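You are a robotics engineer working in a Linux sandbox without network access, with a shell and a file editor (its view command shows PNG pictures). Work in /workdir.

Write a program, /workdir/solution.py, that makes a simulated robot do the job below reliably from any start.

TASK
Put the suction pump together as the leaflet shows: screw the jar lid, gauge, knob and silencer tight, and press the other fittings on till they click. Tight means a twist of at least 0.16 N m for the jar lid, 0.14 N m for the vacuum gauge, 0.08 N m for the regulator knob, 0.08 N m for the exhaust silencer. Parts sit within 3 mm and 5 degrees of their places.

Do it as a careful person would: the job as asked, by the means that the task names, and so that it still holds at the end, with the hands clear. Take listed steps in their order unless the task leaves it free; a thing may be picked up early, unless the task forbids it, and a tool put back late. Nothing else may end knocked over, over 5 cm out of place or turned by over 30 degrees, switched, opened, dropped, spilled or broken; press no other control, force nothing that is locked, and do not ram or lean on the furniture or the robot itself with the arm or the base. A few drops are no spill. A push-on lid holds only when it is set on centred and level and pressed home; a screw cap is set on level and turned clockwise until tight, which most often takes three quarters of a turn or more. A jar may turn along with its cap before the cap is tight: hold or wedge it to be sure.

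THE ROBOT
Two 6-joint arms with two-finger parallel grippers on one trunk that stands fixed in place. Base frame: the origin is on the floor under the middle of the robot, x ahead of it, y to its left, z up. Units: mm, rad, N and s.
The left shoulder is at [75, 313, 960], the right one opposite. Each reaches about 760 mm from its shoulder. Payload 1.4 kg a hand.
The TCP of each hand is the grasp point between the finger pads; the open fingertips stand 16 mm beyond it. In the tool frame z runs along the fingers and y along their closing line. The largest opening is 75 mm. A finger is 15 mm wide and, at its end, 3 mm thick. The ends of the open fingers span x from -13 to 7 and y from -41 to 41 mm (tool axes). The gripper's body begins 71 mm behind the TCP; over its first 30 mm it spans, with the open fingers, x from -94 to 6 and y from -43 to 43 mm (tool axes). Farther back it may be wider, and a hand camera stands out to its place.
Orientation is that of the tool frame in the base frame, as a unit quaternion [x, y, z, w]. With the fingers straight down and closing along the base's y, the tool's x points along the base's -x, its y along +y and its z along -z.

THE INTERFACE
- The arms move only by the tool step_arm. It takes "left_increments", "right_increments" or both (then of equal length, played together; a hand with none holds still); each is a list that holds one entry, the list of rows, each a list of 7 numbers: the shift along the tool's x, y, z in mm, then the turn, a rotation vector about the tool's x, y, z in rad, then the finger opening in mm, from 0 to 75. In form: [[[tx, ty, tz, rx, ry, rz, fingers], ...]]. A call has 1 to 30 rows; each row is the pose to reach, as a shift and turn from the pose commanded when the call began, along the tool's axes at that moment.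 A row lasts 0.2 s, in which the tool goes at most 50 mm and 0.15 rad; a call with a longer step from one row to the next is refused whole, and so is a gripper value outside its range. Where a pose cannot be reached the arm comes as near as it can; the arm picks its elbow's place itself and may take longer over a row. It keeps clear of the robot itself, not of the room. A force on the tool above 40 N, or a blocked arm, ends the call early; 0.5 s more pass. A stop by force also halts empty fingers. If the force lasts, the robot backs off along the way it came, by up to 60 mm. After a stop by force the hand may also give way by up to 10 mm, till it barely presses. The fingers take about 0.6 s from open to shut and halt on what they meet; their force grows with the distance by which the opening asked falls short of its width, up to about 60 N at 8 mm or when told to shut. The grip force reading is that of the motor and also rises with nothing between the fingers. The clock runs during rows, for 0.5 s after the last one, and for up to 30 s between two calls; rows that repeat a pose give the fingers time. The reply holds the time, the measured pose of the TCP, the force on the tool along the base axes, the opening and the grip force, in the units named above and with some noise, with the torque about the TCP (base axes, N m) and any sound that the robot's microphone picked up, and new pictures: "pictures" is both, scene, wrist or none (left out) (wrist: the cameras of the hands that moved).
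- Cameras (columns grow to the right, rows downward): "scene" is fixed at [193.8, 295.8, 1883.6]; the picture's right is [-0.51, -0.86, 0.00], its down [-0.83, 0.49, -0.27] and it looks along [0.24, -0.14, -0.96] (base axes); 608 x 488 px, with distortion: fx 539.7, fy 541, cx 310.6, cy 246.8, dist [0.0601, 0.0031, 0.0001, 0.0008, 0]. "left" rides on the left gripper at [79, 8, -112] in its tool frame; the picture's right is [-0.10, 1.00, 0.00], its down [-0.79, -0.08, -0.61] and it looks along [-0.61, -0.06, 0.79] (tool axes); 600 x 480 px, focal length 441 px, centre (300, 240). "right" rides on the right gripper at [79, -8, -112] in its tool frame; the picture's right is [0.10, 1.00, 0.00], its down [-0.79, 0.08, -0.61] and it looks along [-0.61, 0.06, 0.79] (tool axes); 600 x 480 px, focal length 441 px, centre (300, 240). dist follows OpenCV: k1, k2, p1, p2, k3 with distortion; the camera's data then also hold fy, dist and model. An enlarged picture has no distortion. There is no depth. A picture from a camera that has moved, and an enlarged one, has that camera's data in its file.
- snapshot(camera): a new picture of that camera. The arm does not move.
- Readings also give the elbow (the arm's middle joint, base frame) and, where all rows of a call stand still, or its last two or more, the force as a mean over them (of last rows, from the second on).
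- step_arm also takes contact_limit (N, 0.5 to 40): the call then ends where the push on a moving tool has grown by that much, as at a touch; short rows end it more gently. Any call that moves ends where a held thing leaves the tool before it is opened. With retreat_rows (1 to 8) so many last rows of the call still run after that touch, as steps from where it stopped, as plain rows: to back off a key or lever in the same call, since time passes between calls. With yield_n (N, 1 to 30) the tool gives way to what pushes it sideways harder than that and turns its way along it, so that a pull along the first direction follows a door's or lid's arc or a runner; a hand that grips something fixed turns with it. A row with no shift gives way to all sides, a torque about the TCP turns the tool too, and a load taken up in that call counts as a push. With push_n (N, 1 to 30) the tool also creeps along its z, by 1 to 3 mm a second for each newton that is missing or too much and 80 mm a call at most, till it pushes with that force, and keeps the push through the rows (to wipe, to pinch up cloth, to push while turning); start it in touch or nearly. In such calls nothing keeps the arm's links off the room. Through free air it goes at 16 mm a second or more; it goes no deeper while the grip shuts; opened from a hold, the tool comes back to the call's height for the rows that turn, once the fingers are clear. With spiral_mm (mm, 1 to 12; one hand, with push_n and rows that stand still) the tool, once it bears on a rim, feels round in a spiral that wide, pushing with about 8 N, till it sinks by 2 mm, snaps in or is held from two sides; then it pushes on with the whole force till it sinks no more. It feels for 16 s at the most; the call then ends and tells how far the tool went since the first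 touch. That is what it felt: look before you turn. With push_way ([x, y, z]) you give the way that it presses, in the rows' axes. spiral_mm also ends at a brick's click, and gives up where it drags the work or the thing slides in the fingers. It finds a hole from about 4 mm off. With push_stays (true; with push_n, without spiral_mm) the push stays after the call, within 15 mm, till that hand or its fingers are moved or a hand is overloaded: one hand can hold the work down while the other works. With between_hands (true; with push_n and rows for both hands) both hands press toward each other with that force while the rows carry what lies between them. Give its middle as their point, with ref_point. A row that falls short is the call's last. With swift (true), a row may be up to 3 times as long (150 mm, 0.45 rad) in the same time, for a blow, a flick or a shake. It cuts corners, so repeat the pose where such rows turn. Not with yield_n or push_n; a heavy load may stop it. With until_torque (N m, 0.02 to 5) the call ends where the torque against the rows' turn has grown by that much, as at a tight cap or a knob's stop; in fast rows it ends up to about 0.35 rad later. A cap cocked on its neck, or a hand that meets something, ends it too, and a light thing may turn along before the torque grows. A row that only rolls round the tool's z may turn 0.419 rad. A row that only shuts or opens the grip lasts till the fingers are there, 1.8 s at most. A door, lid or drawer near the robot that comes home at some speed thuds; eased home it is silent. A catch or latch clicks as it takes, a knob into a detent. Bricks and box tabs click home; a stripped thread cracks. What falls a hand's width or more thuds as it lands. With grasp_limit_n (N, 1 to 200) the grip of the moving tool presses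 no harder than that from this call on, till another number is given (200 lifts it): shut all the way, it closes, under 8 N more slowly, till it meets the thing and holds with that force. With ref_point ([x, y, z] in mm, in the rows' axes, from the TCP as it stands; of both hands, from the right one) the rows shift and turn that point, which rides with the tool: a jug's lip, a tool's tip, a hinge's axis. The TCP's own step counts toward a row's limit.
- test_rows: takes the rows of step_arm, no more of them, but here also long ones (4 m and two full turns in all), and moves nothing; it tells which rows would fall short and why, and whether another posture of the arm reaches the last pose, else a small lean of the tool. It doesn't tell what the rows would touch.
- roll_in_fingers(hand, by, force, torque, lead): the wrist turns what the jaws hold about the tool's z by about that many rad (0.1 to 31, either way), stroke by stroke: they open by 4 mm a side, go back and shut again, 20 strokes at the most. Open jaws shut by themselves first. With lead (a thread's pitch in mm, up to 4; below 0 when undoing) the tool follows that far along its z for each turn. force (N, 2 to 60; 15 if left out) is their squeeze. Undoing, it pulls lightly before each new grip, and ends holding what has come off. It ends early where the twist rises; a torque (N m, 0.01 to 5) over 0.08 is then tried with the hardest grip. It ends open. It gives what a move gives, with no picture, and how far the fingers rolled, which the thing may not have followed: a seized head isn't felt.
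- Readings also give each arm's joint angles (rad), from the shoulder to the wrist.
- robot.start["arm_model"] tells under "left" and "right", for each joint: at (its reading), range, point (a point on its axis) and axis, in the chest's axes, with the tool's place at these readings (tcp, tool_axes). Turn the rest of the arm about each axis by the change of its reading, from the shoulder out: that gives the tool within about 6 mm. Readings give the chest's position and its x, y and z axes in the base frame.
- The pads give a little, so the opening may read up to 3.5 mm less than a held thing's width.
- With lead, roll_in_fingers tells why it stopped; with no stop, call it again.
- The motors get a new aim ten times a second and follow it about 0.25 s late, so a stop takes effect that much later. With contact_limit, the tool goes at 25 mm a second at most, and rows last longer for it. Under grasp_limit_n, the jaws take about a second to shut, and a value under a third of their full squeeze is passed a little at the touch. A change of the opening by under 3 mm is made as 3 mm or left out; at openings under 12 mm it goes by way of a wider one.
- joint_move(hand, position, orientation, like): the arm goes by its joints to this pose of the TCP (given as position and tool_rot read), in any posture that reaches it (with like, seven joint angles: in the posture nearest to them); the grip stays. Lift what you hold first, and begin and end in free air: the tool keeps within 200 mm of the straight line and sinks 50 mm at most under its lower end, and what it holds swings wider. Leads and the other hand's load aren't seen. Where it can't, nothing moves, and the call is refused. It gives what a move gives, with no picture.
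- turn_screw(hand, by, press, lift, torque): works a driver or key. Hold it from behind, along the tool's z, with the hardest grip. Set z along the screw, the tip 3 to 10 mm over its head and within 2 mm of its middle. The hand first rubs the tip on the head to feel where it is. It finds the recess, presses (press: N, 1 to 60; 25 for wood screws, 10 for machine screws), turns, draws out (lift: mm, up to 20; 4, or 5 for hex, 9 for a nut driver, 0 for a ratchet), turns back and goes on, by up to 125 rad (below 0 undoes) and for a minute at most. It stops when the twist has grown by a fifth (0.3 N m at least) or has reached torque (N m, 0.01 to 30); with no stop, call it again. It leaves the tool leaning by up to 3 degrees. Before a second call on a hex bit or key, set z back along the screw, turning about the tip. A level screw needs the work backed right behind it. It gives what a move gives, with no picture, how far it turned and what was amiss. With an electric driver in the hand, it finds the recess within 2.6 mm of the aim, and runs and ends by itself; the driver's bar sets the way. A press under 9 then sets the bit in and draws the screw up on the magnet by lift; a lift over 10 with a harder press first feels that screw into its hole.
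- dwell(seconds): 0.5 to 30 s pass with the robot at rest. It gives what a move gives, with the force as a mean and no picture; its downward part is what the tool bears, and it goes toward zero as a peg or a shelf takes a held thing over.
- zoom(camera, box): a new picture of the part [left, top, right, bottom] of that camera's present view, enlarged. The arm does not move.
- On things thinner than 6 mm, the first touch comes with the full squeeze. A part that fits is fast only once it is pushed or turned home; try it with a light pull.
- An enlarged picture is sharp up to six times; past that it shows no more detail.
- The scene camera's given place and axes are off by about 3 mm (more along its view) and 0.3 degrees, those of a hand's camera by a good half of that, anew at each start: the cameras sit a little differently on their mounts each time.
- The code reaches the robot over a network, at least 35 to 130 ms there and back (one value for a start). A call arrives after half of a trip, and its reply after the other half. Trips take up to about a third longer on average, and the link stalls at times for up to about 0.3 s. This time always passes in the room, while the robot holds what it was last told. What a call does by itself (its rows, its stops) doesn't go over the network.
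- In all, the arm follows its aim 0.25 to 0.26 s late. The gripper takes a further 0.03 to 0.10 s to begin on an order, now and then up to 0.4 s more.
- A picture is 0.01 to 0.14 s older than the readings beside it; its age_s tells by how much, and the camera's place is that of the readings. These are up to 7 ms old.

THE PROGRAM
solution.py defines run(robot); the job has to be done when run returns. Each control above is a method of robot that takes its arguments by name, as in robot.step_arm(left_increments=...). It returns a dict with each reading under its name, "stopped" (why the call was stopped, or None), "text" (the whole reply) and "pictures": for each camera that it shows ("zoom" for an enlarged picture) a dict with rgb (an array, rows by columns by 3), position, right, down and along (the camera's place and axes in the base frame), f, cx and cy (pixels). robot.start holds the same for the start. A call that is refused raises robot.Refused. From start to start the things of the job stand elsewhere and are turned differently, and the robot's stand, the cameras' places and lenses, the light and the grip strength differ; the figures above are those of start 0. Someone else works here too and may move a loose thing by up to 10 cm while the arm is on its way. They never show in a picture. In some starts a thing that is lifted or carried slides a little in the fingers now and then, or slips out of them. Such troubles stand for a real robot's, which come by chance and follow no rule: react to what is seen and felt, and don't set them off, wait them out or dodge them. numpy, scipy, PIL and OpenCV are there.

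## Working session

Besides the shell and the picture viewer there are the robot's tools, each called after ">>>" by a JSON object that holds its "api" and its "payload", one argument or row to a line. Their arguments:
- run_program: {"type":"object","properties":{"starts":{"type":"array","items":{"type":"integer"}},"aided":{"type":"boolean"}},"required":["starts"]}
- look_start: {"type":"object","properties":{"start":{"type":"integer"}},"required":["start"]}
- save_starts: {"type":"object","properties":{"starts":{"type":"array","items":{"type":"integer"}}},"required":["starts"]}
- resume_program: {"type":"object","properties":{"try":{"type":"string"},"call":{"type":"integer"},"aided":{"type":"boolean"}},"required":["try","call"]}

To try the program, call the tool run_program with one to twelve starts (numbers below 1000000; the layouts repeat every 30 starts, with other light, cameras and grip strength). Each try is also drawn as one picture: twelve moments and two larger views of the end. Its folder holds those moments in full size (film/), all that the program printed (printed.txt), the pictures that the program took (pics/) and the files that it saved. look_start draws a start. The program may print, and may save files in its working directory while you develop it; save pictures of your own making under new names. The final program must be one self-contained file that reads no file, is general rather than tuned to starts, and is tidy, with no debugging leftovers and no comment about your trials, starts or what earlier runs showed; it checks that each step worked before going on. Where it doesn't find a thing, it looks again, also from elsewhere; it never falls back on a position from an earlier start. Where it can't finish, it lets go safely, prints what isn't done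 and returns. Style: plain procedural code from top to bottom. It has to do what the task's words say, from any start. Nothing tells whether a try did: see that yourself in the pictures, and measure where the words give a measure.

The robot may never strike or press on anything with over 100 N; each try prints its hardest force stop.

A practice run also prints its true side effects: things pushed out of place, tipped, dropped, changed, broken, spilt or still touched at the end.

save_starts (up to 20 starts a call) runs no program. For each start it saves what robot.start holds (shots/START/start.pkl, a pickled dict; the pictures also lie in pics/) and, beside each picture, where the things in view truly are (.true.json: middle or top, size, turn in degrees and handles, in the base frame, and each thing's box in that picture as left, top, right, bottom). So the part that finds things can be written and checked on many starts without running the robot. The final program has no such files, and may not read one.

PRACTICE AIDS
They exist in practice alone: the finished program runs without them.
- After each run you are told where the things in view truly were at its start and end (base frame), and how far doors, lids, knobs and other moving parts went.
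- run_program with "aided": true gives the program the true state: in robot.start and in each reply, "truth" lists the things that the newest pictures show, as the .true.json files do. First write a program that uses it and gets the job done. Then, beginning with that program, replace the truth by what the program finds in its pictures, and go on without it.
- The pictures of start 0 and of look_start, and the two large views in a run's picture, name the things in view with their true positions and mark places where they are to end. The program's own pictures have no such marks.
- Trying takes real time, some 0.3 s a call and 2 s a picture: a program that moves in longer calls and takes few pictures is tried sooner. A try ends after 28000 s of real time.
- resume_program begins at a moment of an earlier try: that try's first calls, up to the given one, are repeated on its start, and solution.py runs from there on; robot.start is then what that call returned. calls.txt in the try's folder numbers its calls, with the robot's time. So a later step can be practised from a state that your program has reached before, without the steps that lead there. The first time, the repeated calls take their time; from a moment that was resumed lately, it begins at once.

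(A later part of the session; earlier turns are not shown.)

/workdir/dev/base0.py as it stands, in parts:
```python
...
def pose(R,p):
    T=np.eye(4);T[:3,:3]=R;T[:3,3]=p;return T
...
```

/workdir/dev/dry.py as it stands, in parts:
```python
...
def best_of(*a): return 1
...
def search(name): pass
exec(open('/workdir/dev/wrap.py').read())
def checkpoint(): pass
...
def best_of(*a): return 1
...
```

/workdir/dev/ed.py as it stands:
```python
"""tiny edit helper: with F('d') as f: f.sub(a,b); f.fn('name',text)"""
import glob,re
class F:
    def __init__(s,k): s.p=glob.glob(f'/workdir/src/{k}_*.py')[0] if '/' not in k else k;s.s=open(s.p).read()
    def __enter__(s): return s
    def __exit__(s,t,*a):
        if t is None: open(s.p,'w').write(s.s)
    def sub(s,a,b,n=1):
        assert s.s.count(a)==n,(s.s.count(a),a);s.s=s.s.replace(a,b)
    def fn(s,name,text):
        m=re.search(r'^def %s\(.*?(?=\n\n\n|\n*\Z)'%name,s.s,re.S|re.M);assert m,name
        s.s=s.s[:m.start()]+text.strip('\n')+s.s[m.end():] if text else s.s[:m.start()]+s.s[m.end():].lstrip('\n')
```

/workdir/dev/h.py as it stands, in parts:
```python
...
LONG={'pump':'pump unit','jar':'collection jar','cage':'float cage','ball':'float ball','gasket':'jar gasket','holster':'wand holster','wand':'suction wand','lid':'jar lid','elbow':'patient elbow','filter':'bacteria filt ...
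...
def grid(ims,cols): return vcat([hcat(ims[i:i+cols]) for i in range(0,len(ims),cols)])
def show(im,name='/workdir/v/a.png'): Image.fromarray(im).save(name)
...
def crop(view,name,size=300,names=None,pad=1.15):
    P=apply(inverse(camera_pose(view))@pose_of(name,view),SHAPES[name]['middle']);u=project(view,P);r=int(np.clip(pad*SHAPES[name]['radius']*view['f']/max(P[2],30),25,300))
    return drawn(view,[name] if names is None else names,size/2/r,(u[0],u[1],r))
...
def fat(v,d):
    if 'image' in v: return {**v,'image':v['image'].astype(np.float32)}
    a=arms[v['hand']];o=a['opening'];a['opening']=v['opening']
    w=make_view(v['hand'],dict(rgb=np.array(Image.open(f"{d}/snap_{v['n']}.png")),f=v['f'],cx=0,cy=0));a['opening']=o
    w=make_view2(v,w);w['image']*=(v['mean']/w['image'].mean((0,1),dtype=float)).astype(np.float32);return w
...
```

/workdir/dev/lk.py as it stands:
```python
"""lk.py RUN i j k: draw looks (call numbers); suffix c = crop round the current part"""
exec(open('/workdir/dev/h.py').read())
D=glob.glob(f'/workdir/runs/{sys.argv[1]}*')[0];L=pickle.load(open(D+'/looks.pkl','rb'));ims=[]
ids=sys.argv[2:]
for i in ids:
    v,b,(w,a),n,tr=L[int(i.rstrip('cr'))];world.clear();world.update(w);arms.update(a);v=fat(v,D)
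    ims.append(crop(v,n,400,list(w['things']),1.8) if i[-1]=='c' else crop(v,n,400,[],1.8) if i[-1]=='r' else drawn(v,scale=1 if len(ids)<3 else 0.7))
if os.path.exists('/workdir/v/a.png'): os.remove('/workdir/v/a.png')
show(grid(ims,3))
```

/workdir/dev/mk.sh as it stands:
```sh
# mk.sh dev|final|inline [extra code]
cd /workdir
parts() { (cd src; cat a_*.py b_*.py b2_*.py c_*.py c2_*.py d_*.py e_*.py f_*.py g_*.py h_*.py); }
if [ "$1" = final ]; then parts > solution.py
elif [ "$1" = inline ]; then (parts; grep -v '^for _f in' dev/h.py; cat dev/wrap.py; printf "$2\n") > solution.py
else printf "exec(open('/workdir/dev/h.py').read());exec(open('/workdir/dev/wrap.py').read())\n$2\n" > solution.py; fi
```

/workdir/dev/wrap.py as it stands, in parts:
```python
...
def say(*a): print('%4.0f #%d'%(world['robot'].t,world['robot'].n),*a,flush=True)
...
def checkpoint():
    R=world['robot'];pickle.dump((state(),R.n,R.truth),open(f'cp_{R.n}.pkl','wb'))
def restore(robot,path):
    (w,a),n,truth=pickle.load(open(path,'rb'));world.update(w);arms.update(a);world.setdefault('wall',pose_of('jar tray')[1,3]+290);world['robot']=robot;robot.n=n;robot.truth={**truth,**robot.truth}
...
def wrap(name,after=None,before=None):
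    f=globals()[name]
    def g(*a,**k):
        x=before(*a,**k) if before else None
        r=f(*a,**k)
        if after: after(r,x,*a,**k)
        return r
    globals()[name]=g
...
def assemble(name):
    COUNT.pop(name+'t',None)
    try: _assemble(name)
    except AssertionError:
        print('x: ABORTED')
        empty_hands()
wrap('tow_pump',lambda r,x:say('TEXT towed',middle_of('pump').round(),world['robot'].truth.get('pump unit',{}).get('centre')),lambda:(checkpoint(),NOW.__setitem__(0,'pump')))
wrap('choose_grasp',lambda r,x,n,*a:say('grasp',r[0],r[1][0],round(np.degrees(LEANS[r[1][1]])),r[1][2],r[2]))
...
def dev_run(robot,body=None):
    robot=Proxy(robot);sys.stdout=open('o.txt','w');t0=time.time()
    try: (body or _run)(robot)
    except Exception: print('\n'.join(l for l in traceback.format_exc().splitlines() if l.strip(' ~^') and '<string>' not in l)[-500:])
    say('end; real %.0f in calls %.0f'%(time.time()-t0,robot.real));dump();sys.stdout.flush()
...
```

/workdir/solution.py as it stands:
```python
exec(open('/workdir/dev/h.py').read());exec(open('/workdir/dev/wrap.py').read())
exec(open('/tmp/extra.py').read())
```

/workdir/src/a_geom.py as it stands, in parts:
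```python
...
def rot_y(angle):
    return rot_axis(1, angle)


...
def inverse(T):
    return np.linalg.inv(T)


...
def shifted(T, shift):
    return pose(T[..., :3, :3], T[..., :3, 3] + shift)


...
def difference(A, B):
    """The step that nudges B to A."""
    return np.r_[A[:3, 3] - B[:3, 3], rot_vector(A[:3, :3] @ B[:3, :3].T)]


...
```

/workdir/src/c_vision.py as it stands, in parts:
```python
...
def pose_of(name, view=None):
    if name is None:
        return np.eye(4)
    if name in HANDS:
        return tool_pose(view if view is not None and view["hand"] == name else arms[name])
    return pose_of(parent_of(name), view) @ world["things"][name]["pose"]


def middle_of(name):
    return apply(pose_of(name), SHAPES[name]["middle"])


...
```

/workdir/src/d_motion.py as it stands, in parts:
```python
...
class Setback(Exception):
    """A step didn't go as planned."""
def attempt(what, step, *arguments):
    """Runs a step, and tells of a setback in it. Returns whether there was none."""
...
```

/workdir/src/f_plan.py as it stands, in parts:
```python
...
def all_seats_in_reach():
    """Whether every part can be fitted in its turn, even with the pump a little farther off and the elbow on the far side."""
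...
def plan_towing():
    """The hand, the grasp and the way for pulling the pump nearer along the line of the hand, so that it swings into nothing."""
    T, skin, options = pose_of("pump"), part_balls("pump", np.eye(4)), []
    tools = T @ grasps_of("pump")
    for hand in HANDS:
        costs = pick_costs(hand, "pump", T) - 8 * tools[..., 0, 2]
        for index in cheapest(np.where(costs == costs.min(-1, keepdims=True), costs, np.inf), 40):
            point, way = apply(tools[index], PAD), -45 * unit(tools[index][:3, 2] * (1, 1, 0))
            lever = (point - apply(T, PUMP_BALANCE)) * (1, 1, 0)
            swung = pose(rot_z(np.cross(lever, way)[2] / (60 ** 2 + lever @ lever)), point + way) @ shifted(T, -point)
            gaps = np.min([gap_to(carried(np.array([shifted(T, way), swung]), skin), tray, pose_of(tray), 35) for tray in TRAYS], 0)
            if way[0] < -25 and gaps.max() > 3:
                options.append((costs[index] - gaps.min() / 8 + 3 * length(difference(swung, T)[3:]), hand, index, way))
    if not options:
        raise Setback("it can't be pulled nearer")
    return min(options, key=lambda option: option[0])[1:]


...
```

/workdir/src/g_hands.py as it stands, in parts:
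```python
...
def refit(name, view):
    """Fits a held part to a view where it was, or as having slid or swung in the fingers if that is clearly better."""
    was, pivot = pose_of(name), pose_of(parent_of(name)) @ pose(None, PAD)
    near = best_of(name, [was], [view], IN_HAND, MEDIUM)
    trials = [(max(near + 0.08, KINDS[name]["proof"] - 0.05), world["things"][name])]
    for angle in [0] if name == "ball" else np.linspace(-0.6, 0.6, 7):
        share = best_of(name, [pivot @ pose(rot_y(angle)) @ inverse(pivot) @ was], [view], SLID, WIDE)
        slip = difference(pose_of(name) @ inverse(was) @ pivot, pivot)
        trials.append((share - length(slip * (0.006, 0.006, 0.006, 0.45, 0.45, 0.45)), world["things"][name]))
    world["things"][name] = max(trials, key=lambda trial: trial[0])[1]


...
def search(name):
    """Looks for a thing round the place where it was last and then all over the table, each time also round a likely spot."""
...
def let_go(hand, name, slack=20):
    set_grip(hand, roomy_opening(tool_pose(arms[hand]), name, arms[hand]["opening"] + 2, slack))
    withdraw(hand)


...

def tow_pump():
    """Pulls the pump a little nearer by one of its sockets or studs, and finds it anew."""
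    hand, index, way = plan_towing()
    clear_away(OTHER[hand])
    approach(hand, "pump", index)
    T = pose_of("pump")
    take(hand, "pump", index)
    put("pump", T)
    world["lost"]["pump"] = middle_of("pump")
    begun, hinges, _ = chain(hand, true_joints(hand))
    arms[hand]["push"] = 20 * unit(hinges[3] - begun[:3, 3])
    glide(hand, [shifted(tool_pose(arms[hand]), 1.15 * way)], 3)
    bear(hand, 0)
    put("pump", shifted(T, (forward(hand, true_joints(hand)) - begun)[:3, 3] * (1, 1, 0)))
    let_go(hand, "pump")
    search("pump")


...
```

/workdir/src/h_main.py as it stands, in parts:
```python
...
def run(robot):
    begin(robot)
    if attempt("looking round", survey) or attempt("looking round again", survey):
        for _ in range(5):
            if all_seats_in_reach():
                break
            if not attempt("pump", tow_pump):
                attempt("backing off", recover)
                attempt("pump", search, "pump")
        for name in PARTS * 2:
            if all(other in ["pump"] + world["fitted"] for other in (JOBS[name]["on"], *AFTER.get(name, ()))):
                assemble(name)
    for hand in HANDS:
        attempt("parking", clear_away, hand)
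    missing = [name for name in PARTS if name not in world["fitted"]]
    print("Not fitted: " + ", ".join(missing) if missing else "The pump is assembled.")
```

```bash
cd /workdir; export OMP_NUM_THREADS=1 OPENBLAS_NUM_THREADS=1; cat > /tmp/e.py <<'E'
exec(open('/workdir/dev/ed.py').read())
with F('f') as f:
    f.sub('''    if not options:
        raise Setback("it can't be pulled nearer")
    return min(options, key=lambda option: option[0])[1:]''','''    return min(options, key=lambda option: option[0], default=(0,))[1:]''')
    f.sub('"""The hand, the grasp and the way for pulling the pump nearer along the line of the hand, so that it swings into nothing."""','"""The hand, grasp and way, if there are any, for pulling the pump nearer so that it swings into no tray."""')
with F('g') as f:
    f.sub('''def tow_pump():
    """Pulls the pump a little nearer by one of its sockets or studs, and finds it anew."""
    hand, index, way = plan_towing()
''','''def tow_pump(hand, index, way):
    """Pulls the pump a little nearer by one of its sockets or studs."""
''')
    f.sub('''    let_go(hand, "pump")
    search("pump")
''','''    let_go(hand, "pump")
''')
with F('h') as f:
    f.sub('''            if all_seats_in_reach():
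                break
            if not attempt("pump", tow_pump):
                attempt("backing off", recover)
                attempt("pump", search, "pump")
''','''            plan = None if all_seats_in_reach() else plan_towing()
            if not plan:
                break
            if not attempt("pump", tow_pump, *plan):
                attempt("backing off", recover)
            attempt("pump", search, "pump")
''')
with F('/workdir/dev/wrap.py') as f:
    f.sub("wrap('tow_pump',lambda r,x:","wrap('tow_pump',lambda r,x,*a:")
    f.sub("say('TEXT towed',middle_of('pump').round(),","say('TEXT towed',a[0],a[1][0],middle_of('pump').round(),")
    f.sub(",lambda:(checkpoint()",",lambda *a:(checkpoint()")
E
python /tmp/e.py; awk '/== holster/{f=1} /== pipe/{f=0} f' runs/043_start66/o.txt | cut -c1-160 | head -70;  awk '/== holster/{f=1} /== pipe/{f=0} f' runs/043_start63/o.txt | cut -c1-160 | head -70
```

```text
1117 #526 == holster None
1117 #526 grasp left 0 55 0 None
1129 #529 look l pump 0.00/0 d[-1 -3  2] tilt 1/0 e0
1133 #532 trim [ 0.5  4.3 -1.5] -> [ 1.2  0.5 -0.7] 1.3deg 2
1135 #533 took 22.8 0.64/173 d[2 2 3] tilt 1/0
1137 #534 lifted 44 45
1137 #534 == holster left
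1142 #536 look l pump 0.00/6 held 0.64/130 d[ 0 -2 19] tilt 1/1 e8
1144 #538 look l pump 0.09/43 held 0.58/131 d[-1 -2 20] tilt 0/0 e4
1149 #542 trim [ 1.6  1.6 -2.7] -> [ 0.4  1.9 -0.4] 0.8deg 4
1157 #544 lead_in False [ 2.6 -2.6 20.7] F [-5.  4.  1.]
1160 #546 look l pump 0.20/64 held 0.57/131 d[ 0 -1 22] tilt 1/2 e3
1162 #548 trim [-1.1 -0.3  1.6] -> [-0.6  0.3  1. ] 0.4deg 2
1171 #550 lead_in False [ 3.8 -0.4 21.9] F [-5.  5.  3.]
1173 #552 look l pump 0.19/52 held 0.60/131 d[ 0 -1 21] tilt 1/1 e3
1178 #556 trim [-1.1 -0.8  0.4] -> [-0.6 -0.1 -0.2] 0.8deg 4
1186 #558 lead_in False [ 3.6 -1.7 20.6] F [-6.  4.  2.]
1189 #560 look l pump 0.13/44 held 0.63/131 d[-1 -2 20] tilt 0/2 e5
1194 #564 trim [ 0.7  2.4 -1.5] -> [ 0.7  2.5 -2.5] 0.4deg 4
1202 #566 lead_in False [ 2.1 -1.8 20.3] F [-5.  3.  2.]
1204 #568 look l pump 0.09/44 held 0.62/131 d[-2 -2 20] tilt 0/2 e5
1209 #572 trim [-1.9  0.6 -1.4] -> [-0.7  1.3 -1.8] 0.2deg 4
1217 #574 lead_in False [ 1.7 -2.  20. ] F [-4.  4.  2.]
1219 #575 lifted 22 22
holster: it doesn't go in
1219 #575 == holster left
1223 #577 look l pump 0.53/301 held 0.38/168 d[ 2  0 21] tilt 1/1 e5
1232 #581 == holster None
1232 #581 grasp right 0 40 3 None
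1242 #584 look r pump 0.67/473 d[ 4  1 -1] tilt 0/0 e2
1246 #586 trim [-1.7 -0.2 -1.2] -> [-1.  -0.  -1.2] 0.2deg 1
1248 #587 took 23.1 0.53/201 d[ 1  1 -1] tilt 0/0
1250 #588 lifted 42 45
1250 #588 == holster right
1254 #590 look r pump 0.35/158 held 0.54/185 d[1 0 0] tilt 1/1 e5
1257 #592 look r pump 0.35/182 held 0.54/154 d[ 1  0 -1] tilt 1/0 e8
1262 #596 trim [0.9 1.3 3.2] -> [ 0.3 -0.6  2.2] 0.4deg 4
1266 #598 lead_in True [ 0.7  0.1 -2.3] F [2. 0. 5.]
1268 #599 bear 11 [-0.2 -1.2 -5.3] 0.3deg F [ 3.  2. 11.]
1269 #600 bear 0 [ 0.3 -0.1 -2.2] 0.2deg F [0. 0. 1.]
1272 #602 == holster pump
1272 #603 look r pump 0.34/243 d[-1  0  0] tilt 0/0 e8
   seat holster 0.62  d[-1  0  0] tilt 0/0
1108 #522 == holster None
1108 #522 grasp left 3 40 1 set down
1118 #524 look l pump 0.00/0 d[-5 -6  0] tilt 0/0 e0
1123 #528 trim [-2.3 -3.2 -3.5] -> [ 1.2 -0.4 -0.2] 0.6deg 3
1125 #529 took 22.9 0.74/215 d[-5 -5  2] tilt 0/0
1127 #530 lifted 45 45
1127 #530 == holster left
1136 #532 look l pump 0.60/245 held 0.47/85 d[0 0 0] tilt 1/1 e7
1144 #536 == holster None
1144 #536 grasp left 1 30 1 None
1146 #538 look l pump 0.67/141 d[-1  2  0] tilt 0/0 e4
1150 #540 trim [ 2.3 -1.7  0.5] -> [ 0.8 -0.3 -0.2] 0.3deg 1
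1152 #541 took 22.4 0.69/192 d[-1  1 -1] tilt 0/0
1154 #542 lifted 44 45
1154 #542 == holster left
1157 #544 look l pump 0.83/81 held 0.50/44 d[ 2 -2 -2] tilt 0/1 e2
1160 #546 look l pump 0.88/87 held 0.25/65 d[ 2 -2 -2] tilt 1/1 e3
1165 #550 trim [-3.   2.8 -4.8] -> [-1.4  3.  -2.8] 0.8deg 4
1172 #552 lead_in False [12.6 -8.6 22.3] F [ 6. -1.  1.]
1174 #554 look l pump 0.85/95 held 0.05/12 d[ 3 -3 -2] tilt 1/2 e4
1179 #558 trim [4.1 1.9 4.2] -> [-0.2  0.4 -0.2] 1.3deg 4
1184 #560 lead_in True [ 3.2 -3.3  3.1] F [ 2. -2.  4.]
1185 #561 bear 11 [ 1.1 -2.9  2.1] 0.6deg F [ 5. -2. 12.]
1186 #562 bear 19 [-3.4 -1.5 -0.9] 0.3deg F [ 4. -2. 18.]
1188 #563 bear 0 [ 2.4 -4.   3.2] 0.9deg F [ 3. -0.  3.]
1191 #565 == holster pump
1191 #566 look l pump 0.72/119 d[0 0 0] tilt 0/0 e3
   seat holster 0.00 NO d[0 0 0] tilt 0/0
   seat holster 0.69  d[0 0 0] tilt 0/0
```

```bash
cd /workdir; export OMP_NUM_THREADS=1 OPENBLAS_NUM_THREADS=1; python dev/lk.py 043_start66 536 538 577 536r 538r 577r; cat dev/rb.py
```

```text
"""rb.py k RUN..: in-hand refit in sequence, recorded against present code"""
exec(open('/workdir/dev/h.py').read())
_b=fit;S=[]
def fit(v,s,*a,**k): r=_b(v,s,*a,**k);S.append(list(r.values())[0]);return r
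def err(n,tr):
    G=truth_pose(tr['pump unit'],'pump');G[2,3]=TABLE_Z;T=G@inverse(pose_of('pump'))@pose_of(n);t=tr[LONG[n]]
    return length(apply(T,SHAPES[n]['middle'])-t['centre']),(n!='ball')*abs(np.degrees(tilt(T))-t['tilt'])
E=[];t0=time.time()
for d in sorted(sum([glob.glob(f'/workdir/runs/{a}*/looks.pkl') for a in sys.argv[2:]],[]))[int(sys.argv[1])::2]:
    prev=None
    for k,(v,(w0,a0),(w,a),n,tr) in pickle.load(open(d,'rb')).items():
        world.clear();world.update(w);arms.update(a);h=v['hand']
        if held_by(h)!=n or n not in PARTS: continue
        old=err(n,tr);v=fat(v,os.path.dirname(d));rec=w['things'][n]['pose'].copy()
        arms[h]['seen']=prev is not None and np.allclose(prev[0],w0['things'][n]['pose'])
        put(n,prev[1] if arms[h]['seen'] else w0['things'][n]['pose'],h);S.clear();T=pose_of(n);refit(n,v);mv=difference(T,pose_of(n));sl=length(mv[:3])>5;new=err(n,tr);E.append(old+new);prev=rec,world['things'][n]['pose']
        if max(old[1],new[1])>4.5 or abs(old[0]-new[0])>2 or sl: print(d.split('/')[3][1:].replace('start',''),k,n,'old %.0fmm %.0fd'%old,'new %.0fmm %.0fd'%new,'%.2f/%d'%S[0],'%.2f/%d'%max(S[1:]),'SLID %.0fmm %.0fd'%(length(mv[:3]),np.degrees(length(mv[3:]))) if sl else '','' if arms[h]['seen'] else 'first')
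print(len(E),np.minimum(E,5).mean(0))
```

View /workdir/v/a.png

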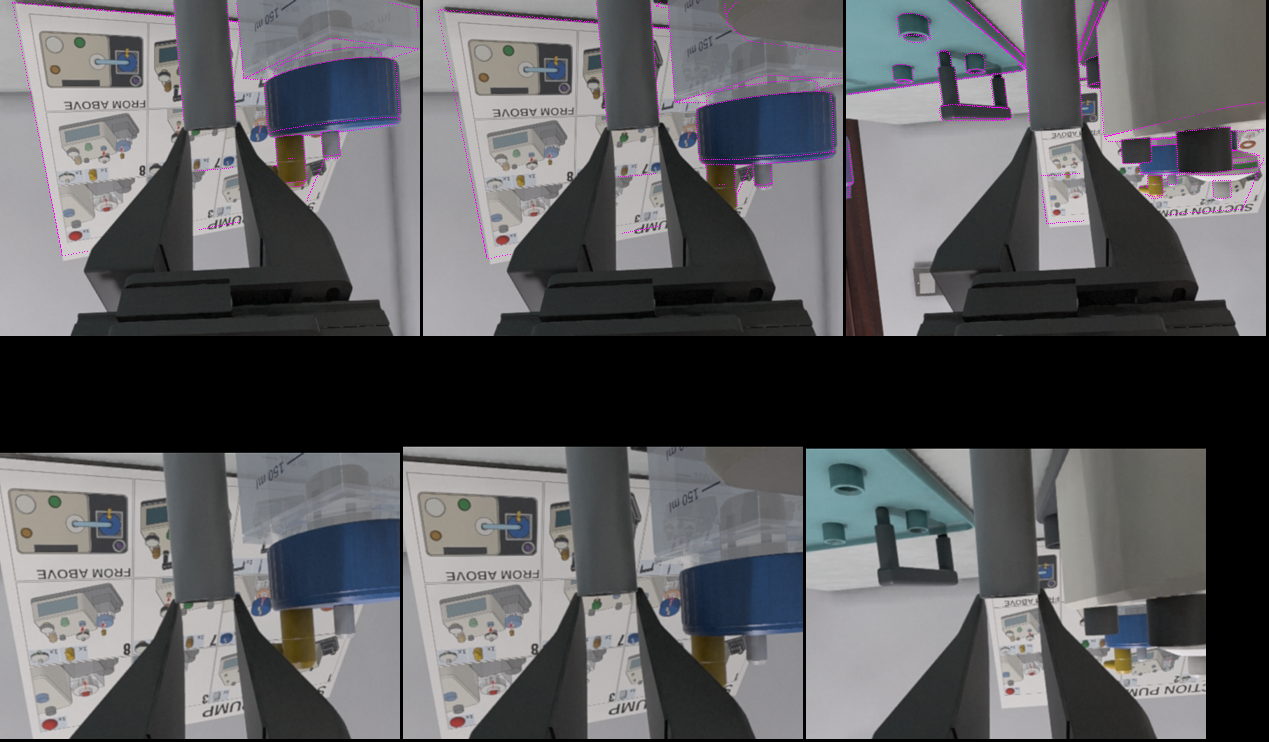

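```bash
cd /workdir; export OMP_NUM_THREADS=1 OPENBLAS_NUM_THREADS=1; cat > /tmp/e.py <<'E'
exec(open('/workdir/dev/ed.py').read())
with F('g') as f:
    f.sub('''    for angle in [0] if name == "ball" else np.linspace(-0.6, 0.6, 7):
        share = best_of(name, [pivot @ pose(rot_y(angle)) @ inverse(pivot) @ was], [view], SLID, WIDE)
''','''    angles = np.zeros(1) if name == "ball" else np.linspace(-0.6, 0.6, 7)
    for T in [*(pivot @ pose(rot_y(angles)) @ inverse(pivot) @ was), shifted(was, -10 * UP), shifted(was, -20 * UP)]:
        share = best_of(name, [T], [view], SLID, WIDE)
''')
    f.sub('(0.006, 0.006, 0.006, 0.45, 0.45, 0.45)','(0.006, 0.006, 0.003, 0.45, 0.45, 0.45)')
E
python /tmp/e.py; (python dev/rb.py 0 043 > /tmp/o0 2>&1 &  python dev/rb.py 1 043 > /tmp/o1 2>&1; wait); cat /tmp/o0 /tmp/o1
```

```text
43_60 311 knob old 2mm 1d new 2mm 1d 0.06/91 0.47/85 SLID 12mm 1d first
43_60 529 holster old 3mm 1d new 3mm 1d 0.56/203 0.57/193 SLID 6mm 0d first
43_62 474 holster old 1mm 0d new 12mm 6d 0.33/108 0.55/47 SLID 10mm 6d first
43_62 590 handle old 4mm 4d new 3mm 1d 0.35/164 0.72/169 SLID 24mm 4d first
43_64 90 jar old 1mm 3d new 1mm 3d 0.41/494 0.46/497 SLID 5mm 3d first
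43_64 627 handle old 2mm 7d new 2mm 7d 0.59/347 0.71/347  first
170 [1.7  0.66 1.72 0.68]
43_61 481 holster old 1mm 1d new 1mm 1d 0.70/155 0.71/157 SLID 6mm 1d first
43_69 642 knob old 1mm 0d new 1mm 0d 0.32/137 0.46/138 SLID 8mm 4d first
162 [1.76 0.55 1.77 0.55]
```

```bash
cd /workdir; export OMP_NUM_THREADS=1 OPENBLAS_NUM_THREADS=1; cat > /tmp/t.py <<'E'
exec(open('/workdir/dev/h.py').read())
_b=fit;S=[];ims=[]
def fit(v,s,*a,**k):
    r=_b(v,s,*a,**k);n=list(r)[0];print('  %.2f/%d'%r[n],difference(pose_of(n),T0).round(2));S.append(crop(v[0],n,300,[n],1.4));return r
for run,k in (('043_start66',536),('043_start62',474)):
    d='/workdir/runs/'+run;v,(w0,a0),(w,a),n,tr=pickle.load(open(d+'/looks.pkl','rb'))[k]
    world.clear();world.update(w);arms.update(a);h=v['hand'];v=fat(v,d);put(n,w0['things'][n]['pose'],h);T0=pose_of(n);print(run);S.clear();refit(n,v);ims+=[S[i] for i in (0,4,8,9)]
show(grid(ims,4))
E
python /tmp/t.py
```

```text
043_start66
  0.62/130 [-2.38 -1.18 -1.78 -0.   -0.    0.  ]
  0.22/224 [ 6.2   2.11  7.05  0.24 -0.6  -0.01]
  0.63/131 [-2.83 -1.41 -1.78  0.   -0.01 -0.  ]
  0.62/131 [-2.79 -1.38 -1.77  0.   -0.01 -0.  ]
  0.63/132 [-2.9  -1.42 -1.78  0.   -0.01 -0.  ]
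  0.64/132 [-3.33 -1.6  -1.86 -0.   -0.01  0.  ]
  0.65/132 [-3.57 -1.68 -1.88 -0.   -0.    0.  ]
  0.64/130 [-3.19 -1.53 -1.8  -0.   -0.01  0.  ]
  0.64/152 [ -3.82  -1.48 -20.21  -0.    -0.     0.  ]
  0.64/152 [ -3.7   -1.4  -20.22  -0.    -0.     0.  ]
043_start62
  0.33/108 [ 0.05  0.29  2.43  0.01 -0.    0.  ]
  0.29/150 [23.21 16.6  10.34  0.21 -0.28  0.01]
  0.36/131 [ 5.29  3.28 11.65  0.09 -0.16 -0.  ]
  0.36/135 [ 5.42  3.3  11.84  0.09 -0.16  0.  ]
  0.37/134 [ 5.22  3.24 11.7   0.09 -0.16  0.  ]
  0.36/134 [ 5.09  3.14 11.73  0.09 -0.16  0.  ]
  0.36/133 [ 5.22  3.23 11.71  0.09 -0.16  0.  ]
  0.43/58 [-17.4   -9.74   9.15  -0.21   0.37  -0.01]
  0.55/47 [-5.04 -2.04 -8.04 -0.04  0.09 -0.  ]
  0.15/139 [17.62  9.62  3.81  0.22 -0.4   0.  ]
```

View /workdir/v/a.png

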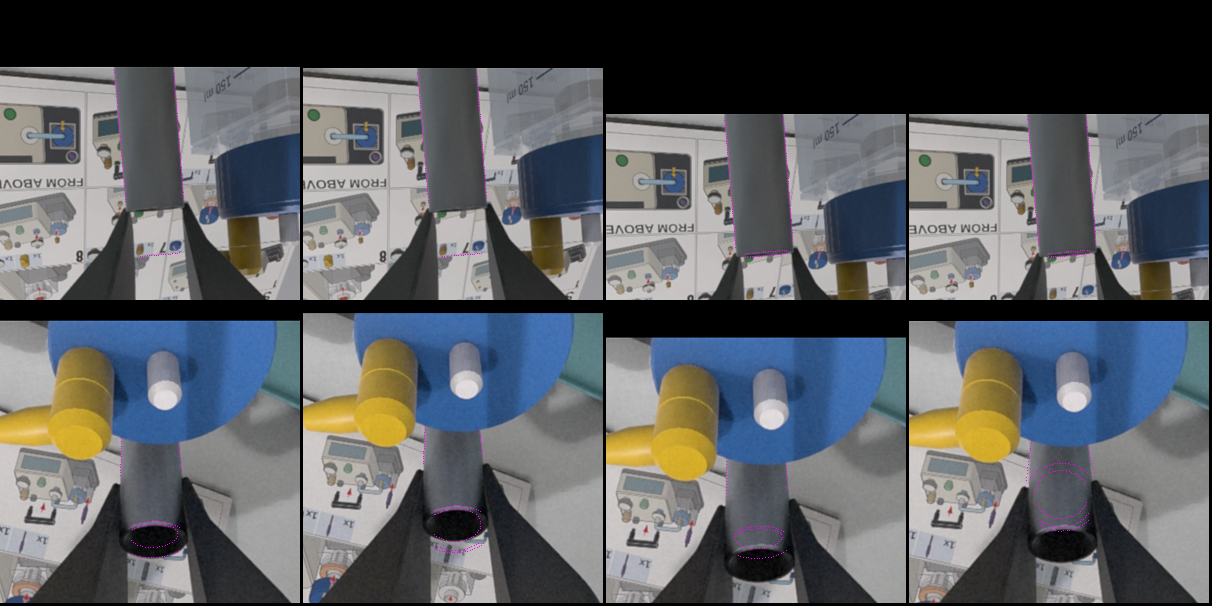

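```bash
cd /workdir; export OMP_NUM_THREADS=1 OPENBLAS_NUM_THREADS=1; cat > /tmp/e.py <<'E'
exec(open('/workdir/dev/ed.py').read())
with F('g') as f:
    f.sub('''    angles = np.zeros(1) if name == "ball" else np.linspace(-0.6, 0.6, 7)
    for T in [*(pivot @ pose(rot_y(angles)) @ inverse(pivot) @ was), shifted(was, -10 * UP), shifted(was, -20 * UP)]:
        share = best_of(name, [T], [view], SLID, WIDE)
''','''    for angle in [0] if name == "ball" else np.linspace(-0.6, 0.6, 7):
        share = best_of(name, [pivot @ pose(rot_y(angle)) @ inverse(pivot) @ was], [view], SLID, WIDE)
''')
    f.sub('(0.006, 0.006, 0.003, 0.45, 0.45, 0.45)','(0.006, 0.006, 0.006, 0.45, 0.45, 0.45)')
with F('/workdir/dev/wrap.py') as f:
    f.sub("BEST=[]\n","BEST=[]\nwrap('swivel',None,lambda n,a:say('TEXT swivel %.1f'%np.degrees(a),[world['robot'].truth.get(LONG[m],{}).get('yaw') for m in (n,'lid')]))\n")
E
python /tmp/e.py; cat dev/dryall.sh; bash dev/dryall.sh 2>&1 | tail -30 | cut -c1-200; bash dev/mk.sh dev "exec(open('/tmp/extra.py').read())"; cat > /tmp/extra.py <<'E'
def _body(robot):
    restore(robot,'/workdir/runs/043_start63/cp_497.pkl');world['fitted'].remove('elbow');assemble('elbow')
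run=lambda robot:dev_run(robot,_body)
E
```

```text
export OMP_NUM_THREADS=1 OPENBLAS_NUM_THREADS=1; cd /workdir; python dev/dry.py 0 1 2 3 4 & python dev/dry.py 7 8 9 11 13; wait; python dev/s.py dry | grep '##\|!\|end\|File\|Error' | cut -c1-200 | sed -z 's/_\n/ /g'
## dry0  574 #248 end; real 26 []
## dry11  582 #248 end; real 22 []
## dry13  564 #238 end; real 24 []
## dry1  601 #251 end; real 24 []
## dry2  631 #264 end; real 34 []
## dry3 434s #192 holster: !no grasp suits it! SEARCH#192 SEARCH#192
485s #209 wand: !r/src/f_plan.py", line 345, in choose_grasp!
  File "/workdir/src/f_plan.py", line 165, in seat_costs
  File "/workdir/src/f_plan.py", line 69, in seat_poses
  File "/workdir/src/c_vision.py", line 57, in pose_of
    return pose_of(parent_of(name), view) @ world["things"][name]["pose"] !'holster'!
 485 #209 end; real 12 ['holster', 'wand', 'handle']
## dry4  567 #249 end; real 21 []
## dry7  557 #238 end; real 23 []
## dry8  538 #231 end; real 23 []
## dry9  618 #265 end; real 23 []
```

>>> {"api": "resume_program", "payload": {
  "try": "043_start63",
  "call": 497,
  "aided": true
}}

```text
start 63: the program ran to its end; ended at 1111 s after 25 calls; force stops 0; side effects: none; picture: runs/046_start63/film.png
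truly, at the start (base frame, mm): pump unit middle [513.0, 153.0, 799.0], turned -150.0 degrees; collection jar middle [520.0, 437.0, 794.0], turned -99.0 degrees; float cage middle [641.0, 378.0, 764.0], turned 146.0 degrees; float ball middle [441.0, 360.0, 753.0], turned -87.0 degrees; jar gasket middle [436.0, 444.0, 756.0], turned -87.0 degrees; wand holster middle [624.0, 527.0, 783.0], turned 62.0 degrees; suction wand middle [584.0, -230.0, 813.0], turned -87.0 degrees; jar lid middle [426.0, 524.0, 764.0], turned -87.0 degrees; patient elbow middle [343.0, 379.0, 757.0], turned -87.0 degrees; bacteria filter middle [576.0, -104.0, 767.0], turned -139.0 degrees; link pipe middle [390.0, -260.0, 752.0], turned 2.0 degrees; vacuum gauge middle [483.0, -135.0, 759.0], turned -123.0 degrees; regulator knob middle [348.0, -207.0, 758.0], turned 94.0 degrees; exhaust silencer middle [419.0, -73.0, 756.0], turned 55.0 degrees; carrying handle middle [507.0, -228.0, 752.0], turned 166.0 degrees; fittings tray middle [479.0, -150.0, 762.0], turned -87.0 degrees
truly, at the end (base frame, mm): pump unit middle [463.0, 177.0, 799.0], turned -147.0 degrees; collection jar middle [536.0, 225.0, 810.0], turned -55.0 degrees; wand holster middle [624.0, 527.0, 783.0], turned 62.0 degrees; suction wand middle [584.0, -230.0, 813.0], turned -87.0 degrees; jar lid middle [536.0, 225.0, 870.0], turned 49.0 degrees; patient elbow middle [556.0, 207.0, 889.0], turned 47.0 degrees; bacteria filter middle [576.0, -104.0, 767.0], turned -139.0 degrees; link pipe middle [390.0, -260.0, 752.0], turned 2.0 degrees; vacuum gauge middle [355.0, 156.0, 858.0], turned -75.0 degrees; regulator knob middle [404.0, 198.0, 857.0], turned 143.0 degrees; exhaust silencer middle [386.0, 97.0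, 863.0], turned -66.0 degrees; carrying handle middle [507.0, -228.0, 752.0], turned 166.0 degrees; jar tray middle [441.0, 445.0, 752.0], turned -87.0 degrees; suction pump leaflet middle [811.0, 78.0, 873.0], turned -93.0 degrees; fittings tray middle [479.0, -150.0, 762.0], turned -87.0 degrees
```

```bash
cd /workdir; cut -c1-220 runs/046_start63/o.txt
```

```text
1068 #497 == elbow lid
   seat elbow 0.69  d[ 1  0 -1] tilt 0/1
1080 #505 TEXT swivel -7.5 [40.0, 48.0]
1080 #505 strokes left 30 30
1085 #507 look l pump 0.71/207 d[ 1  0 -1] tilt 0/1 e3
1089 #510 trim [-0.3 -1.9 -1.9] -> [-0.1 -0.5  1.2] 0.7deg 2
1094 #512 turn False 353/-7 Mz -0.13 grip 28.2
1097 #514 == elbow lid
   seat elbow 0.73  d[0 0 0] tilt 0/1
1111 #522 end; real 36 in calls 33
```

```bash
cd /workdir; bash dev/mk.sh inline; python -c "import ast;ast.parse(open('solution.py').read())"; df -h /workdir | tail -1; du -sh runs
```

```text
/dev/vda        252G  4.1G   78G   5% /
2.6G	runs
```

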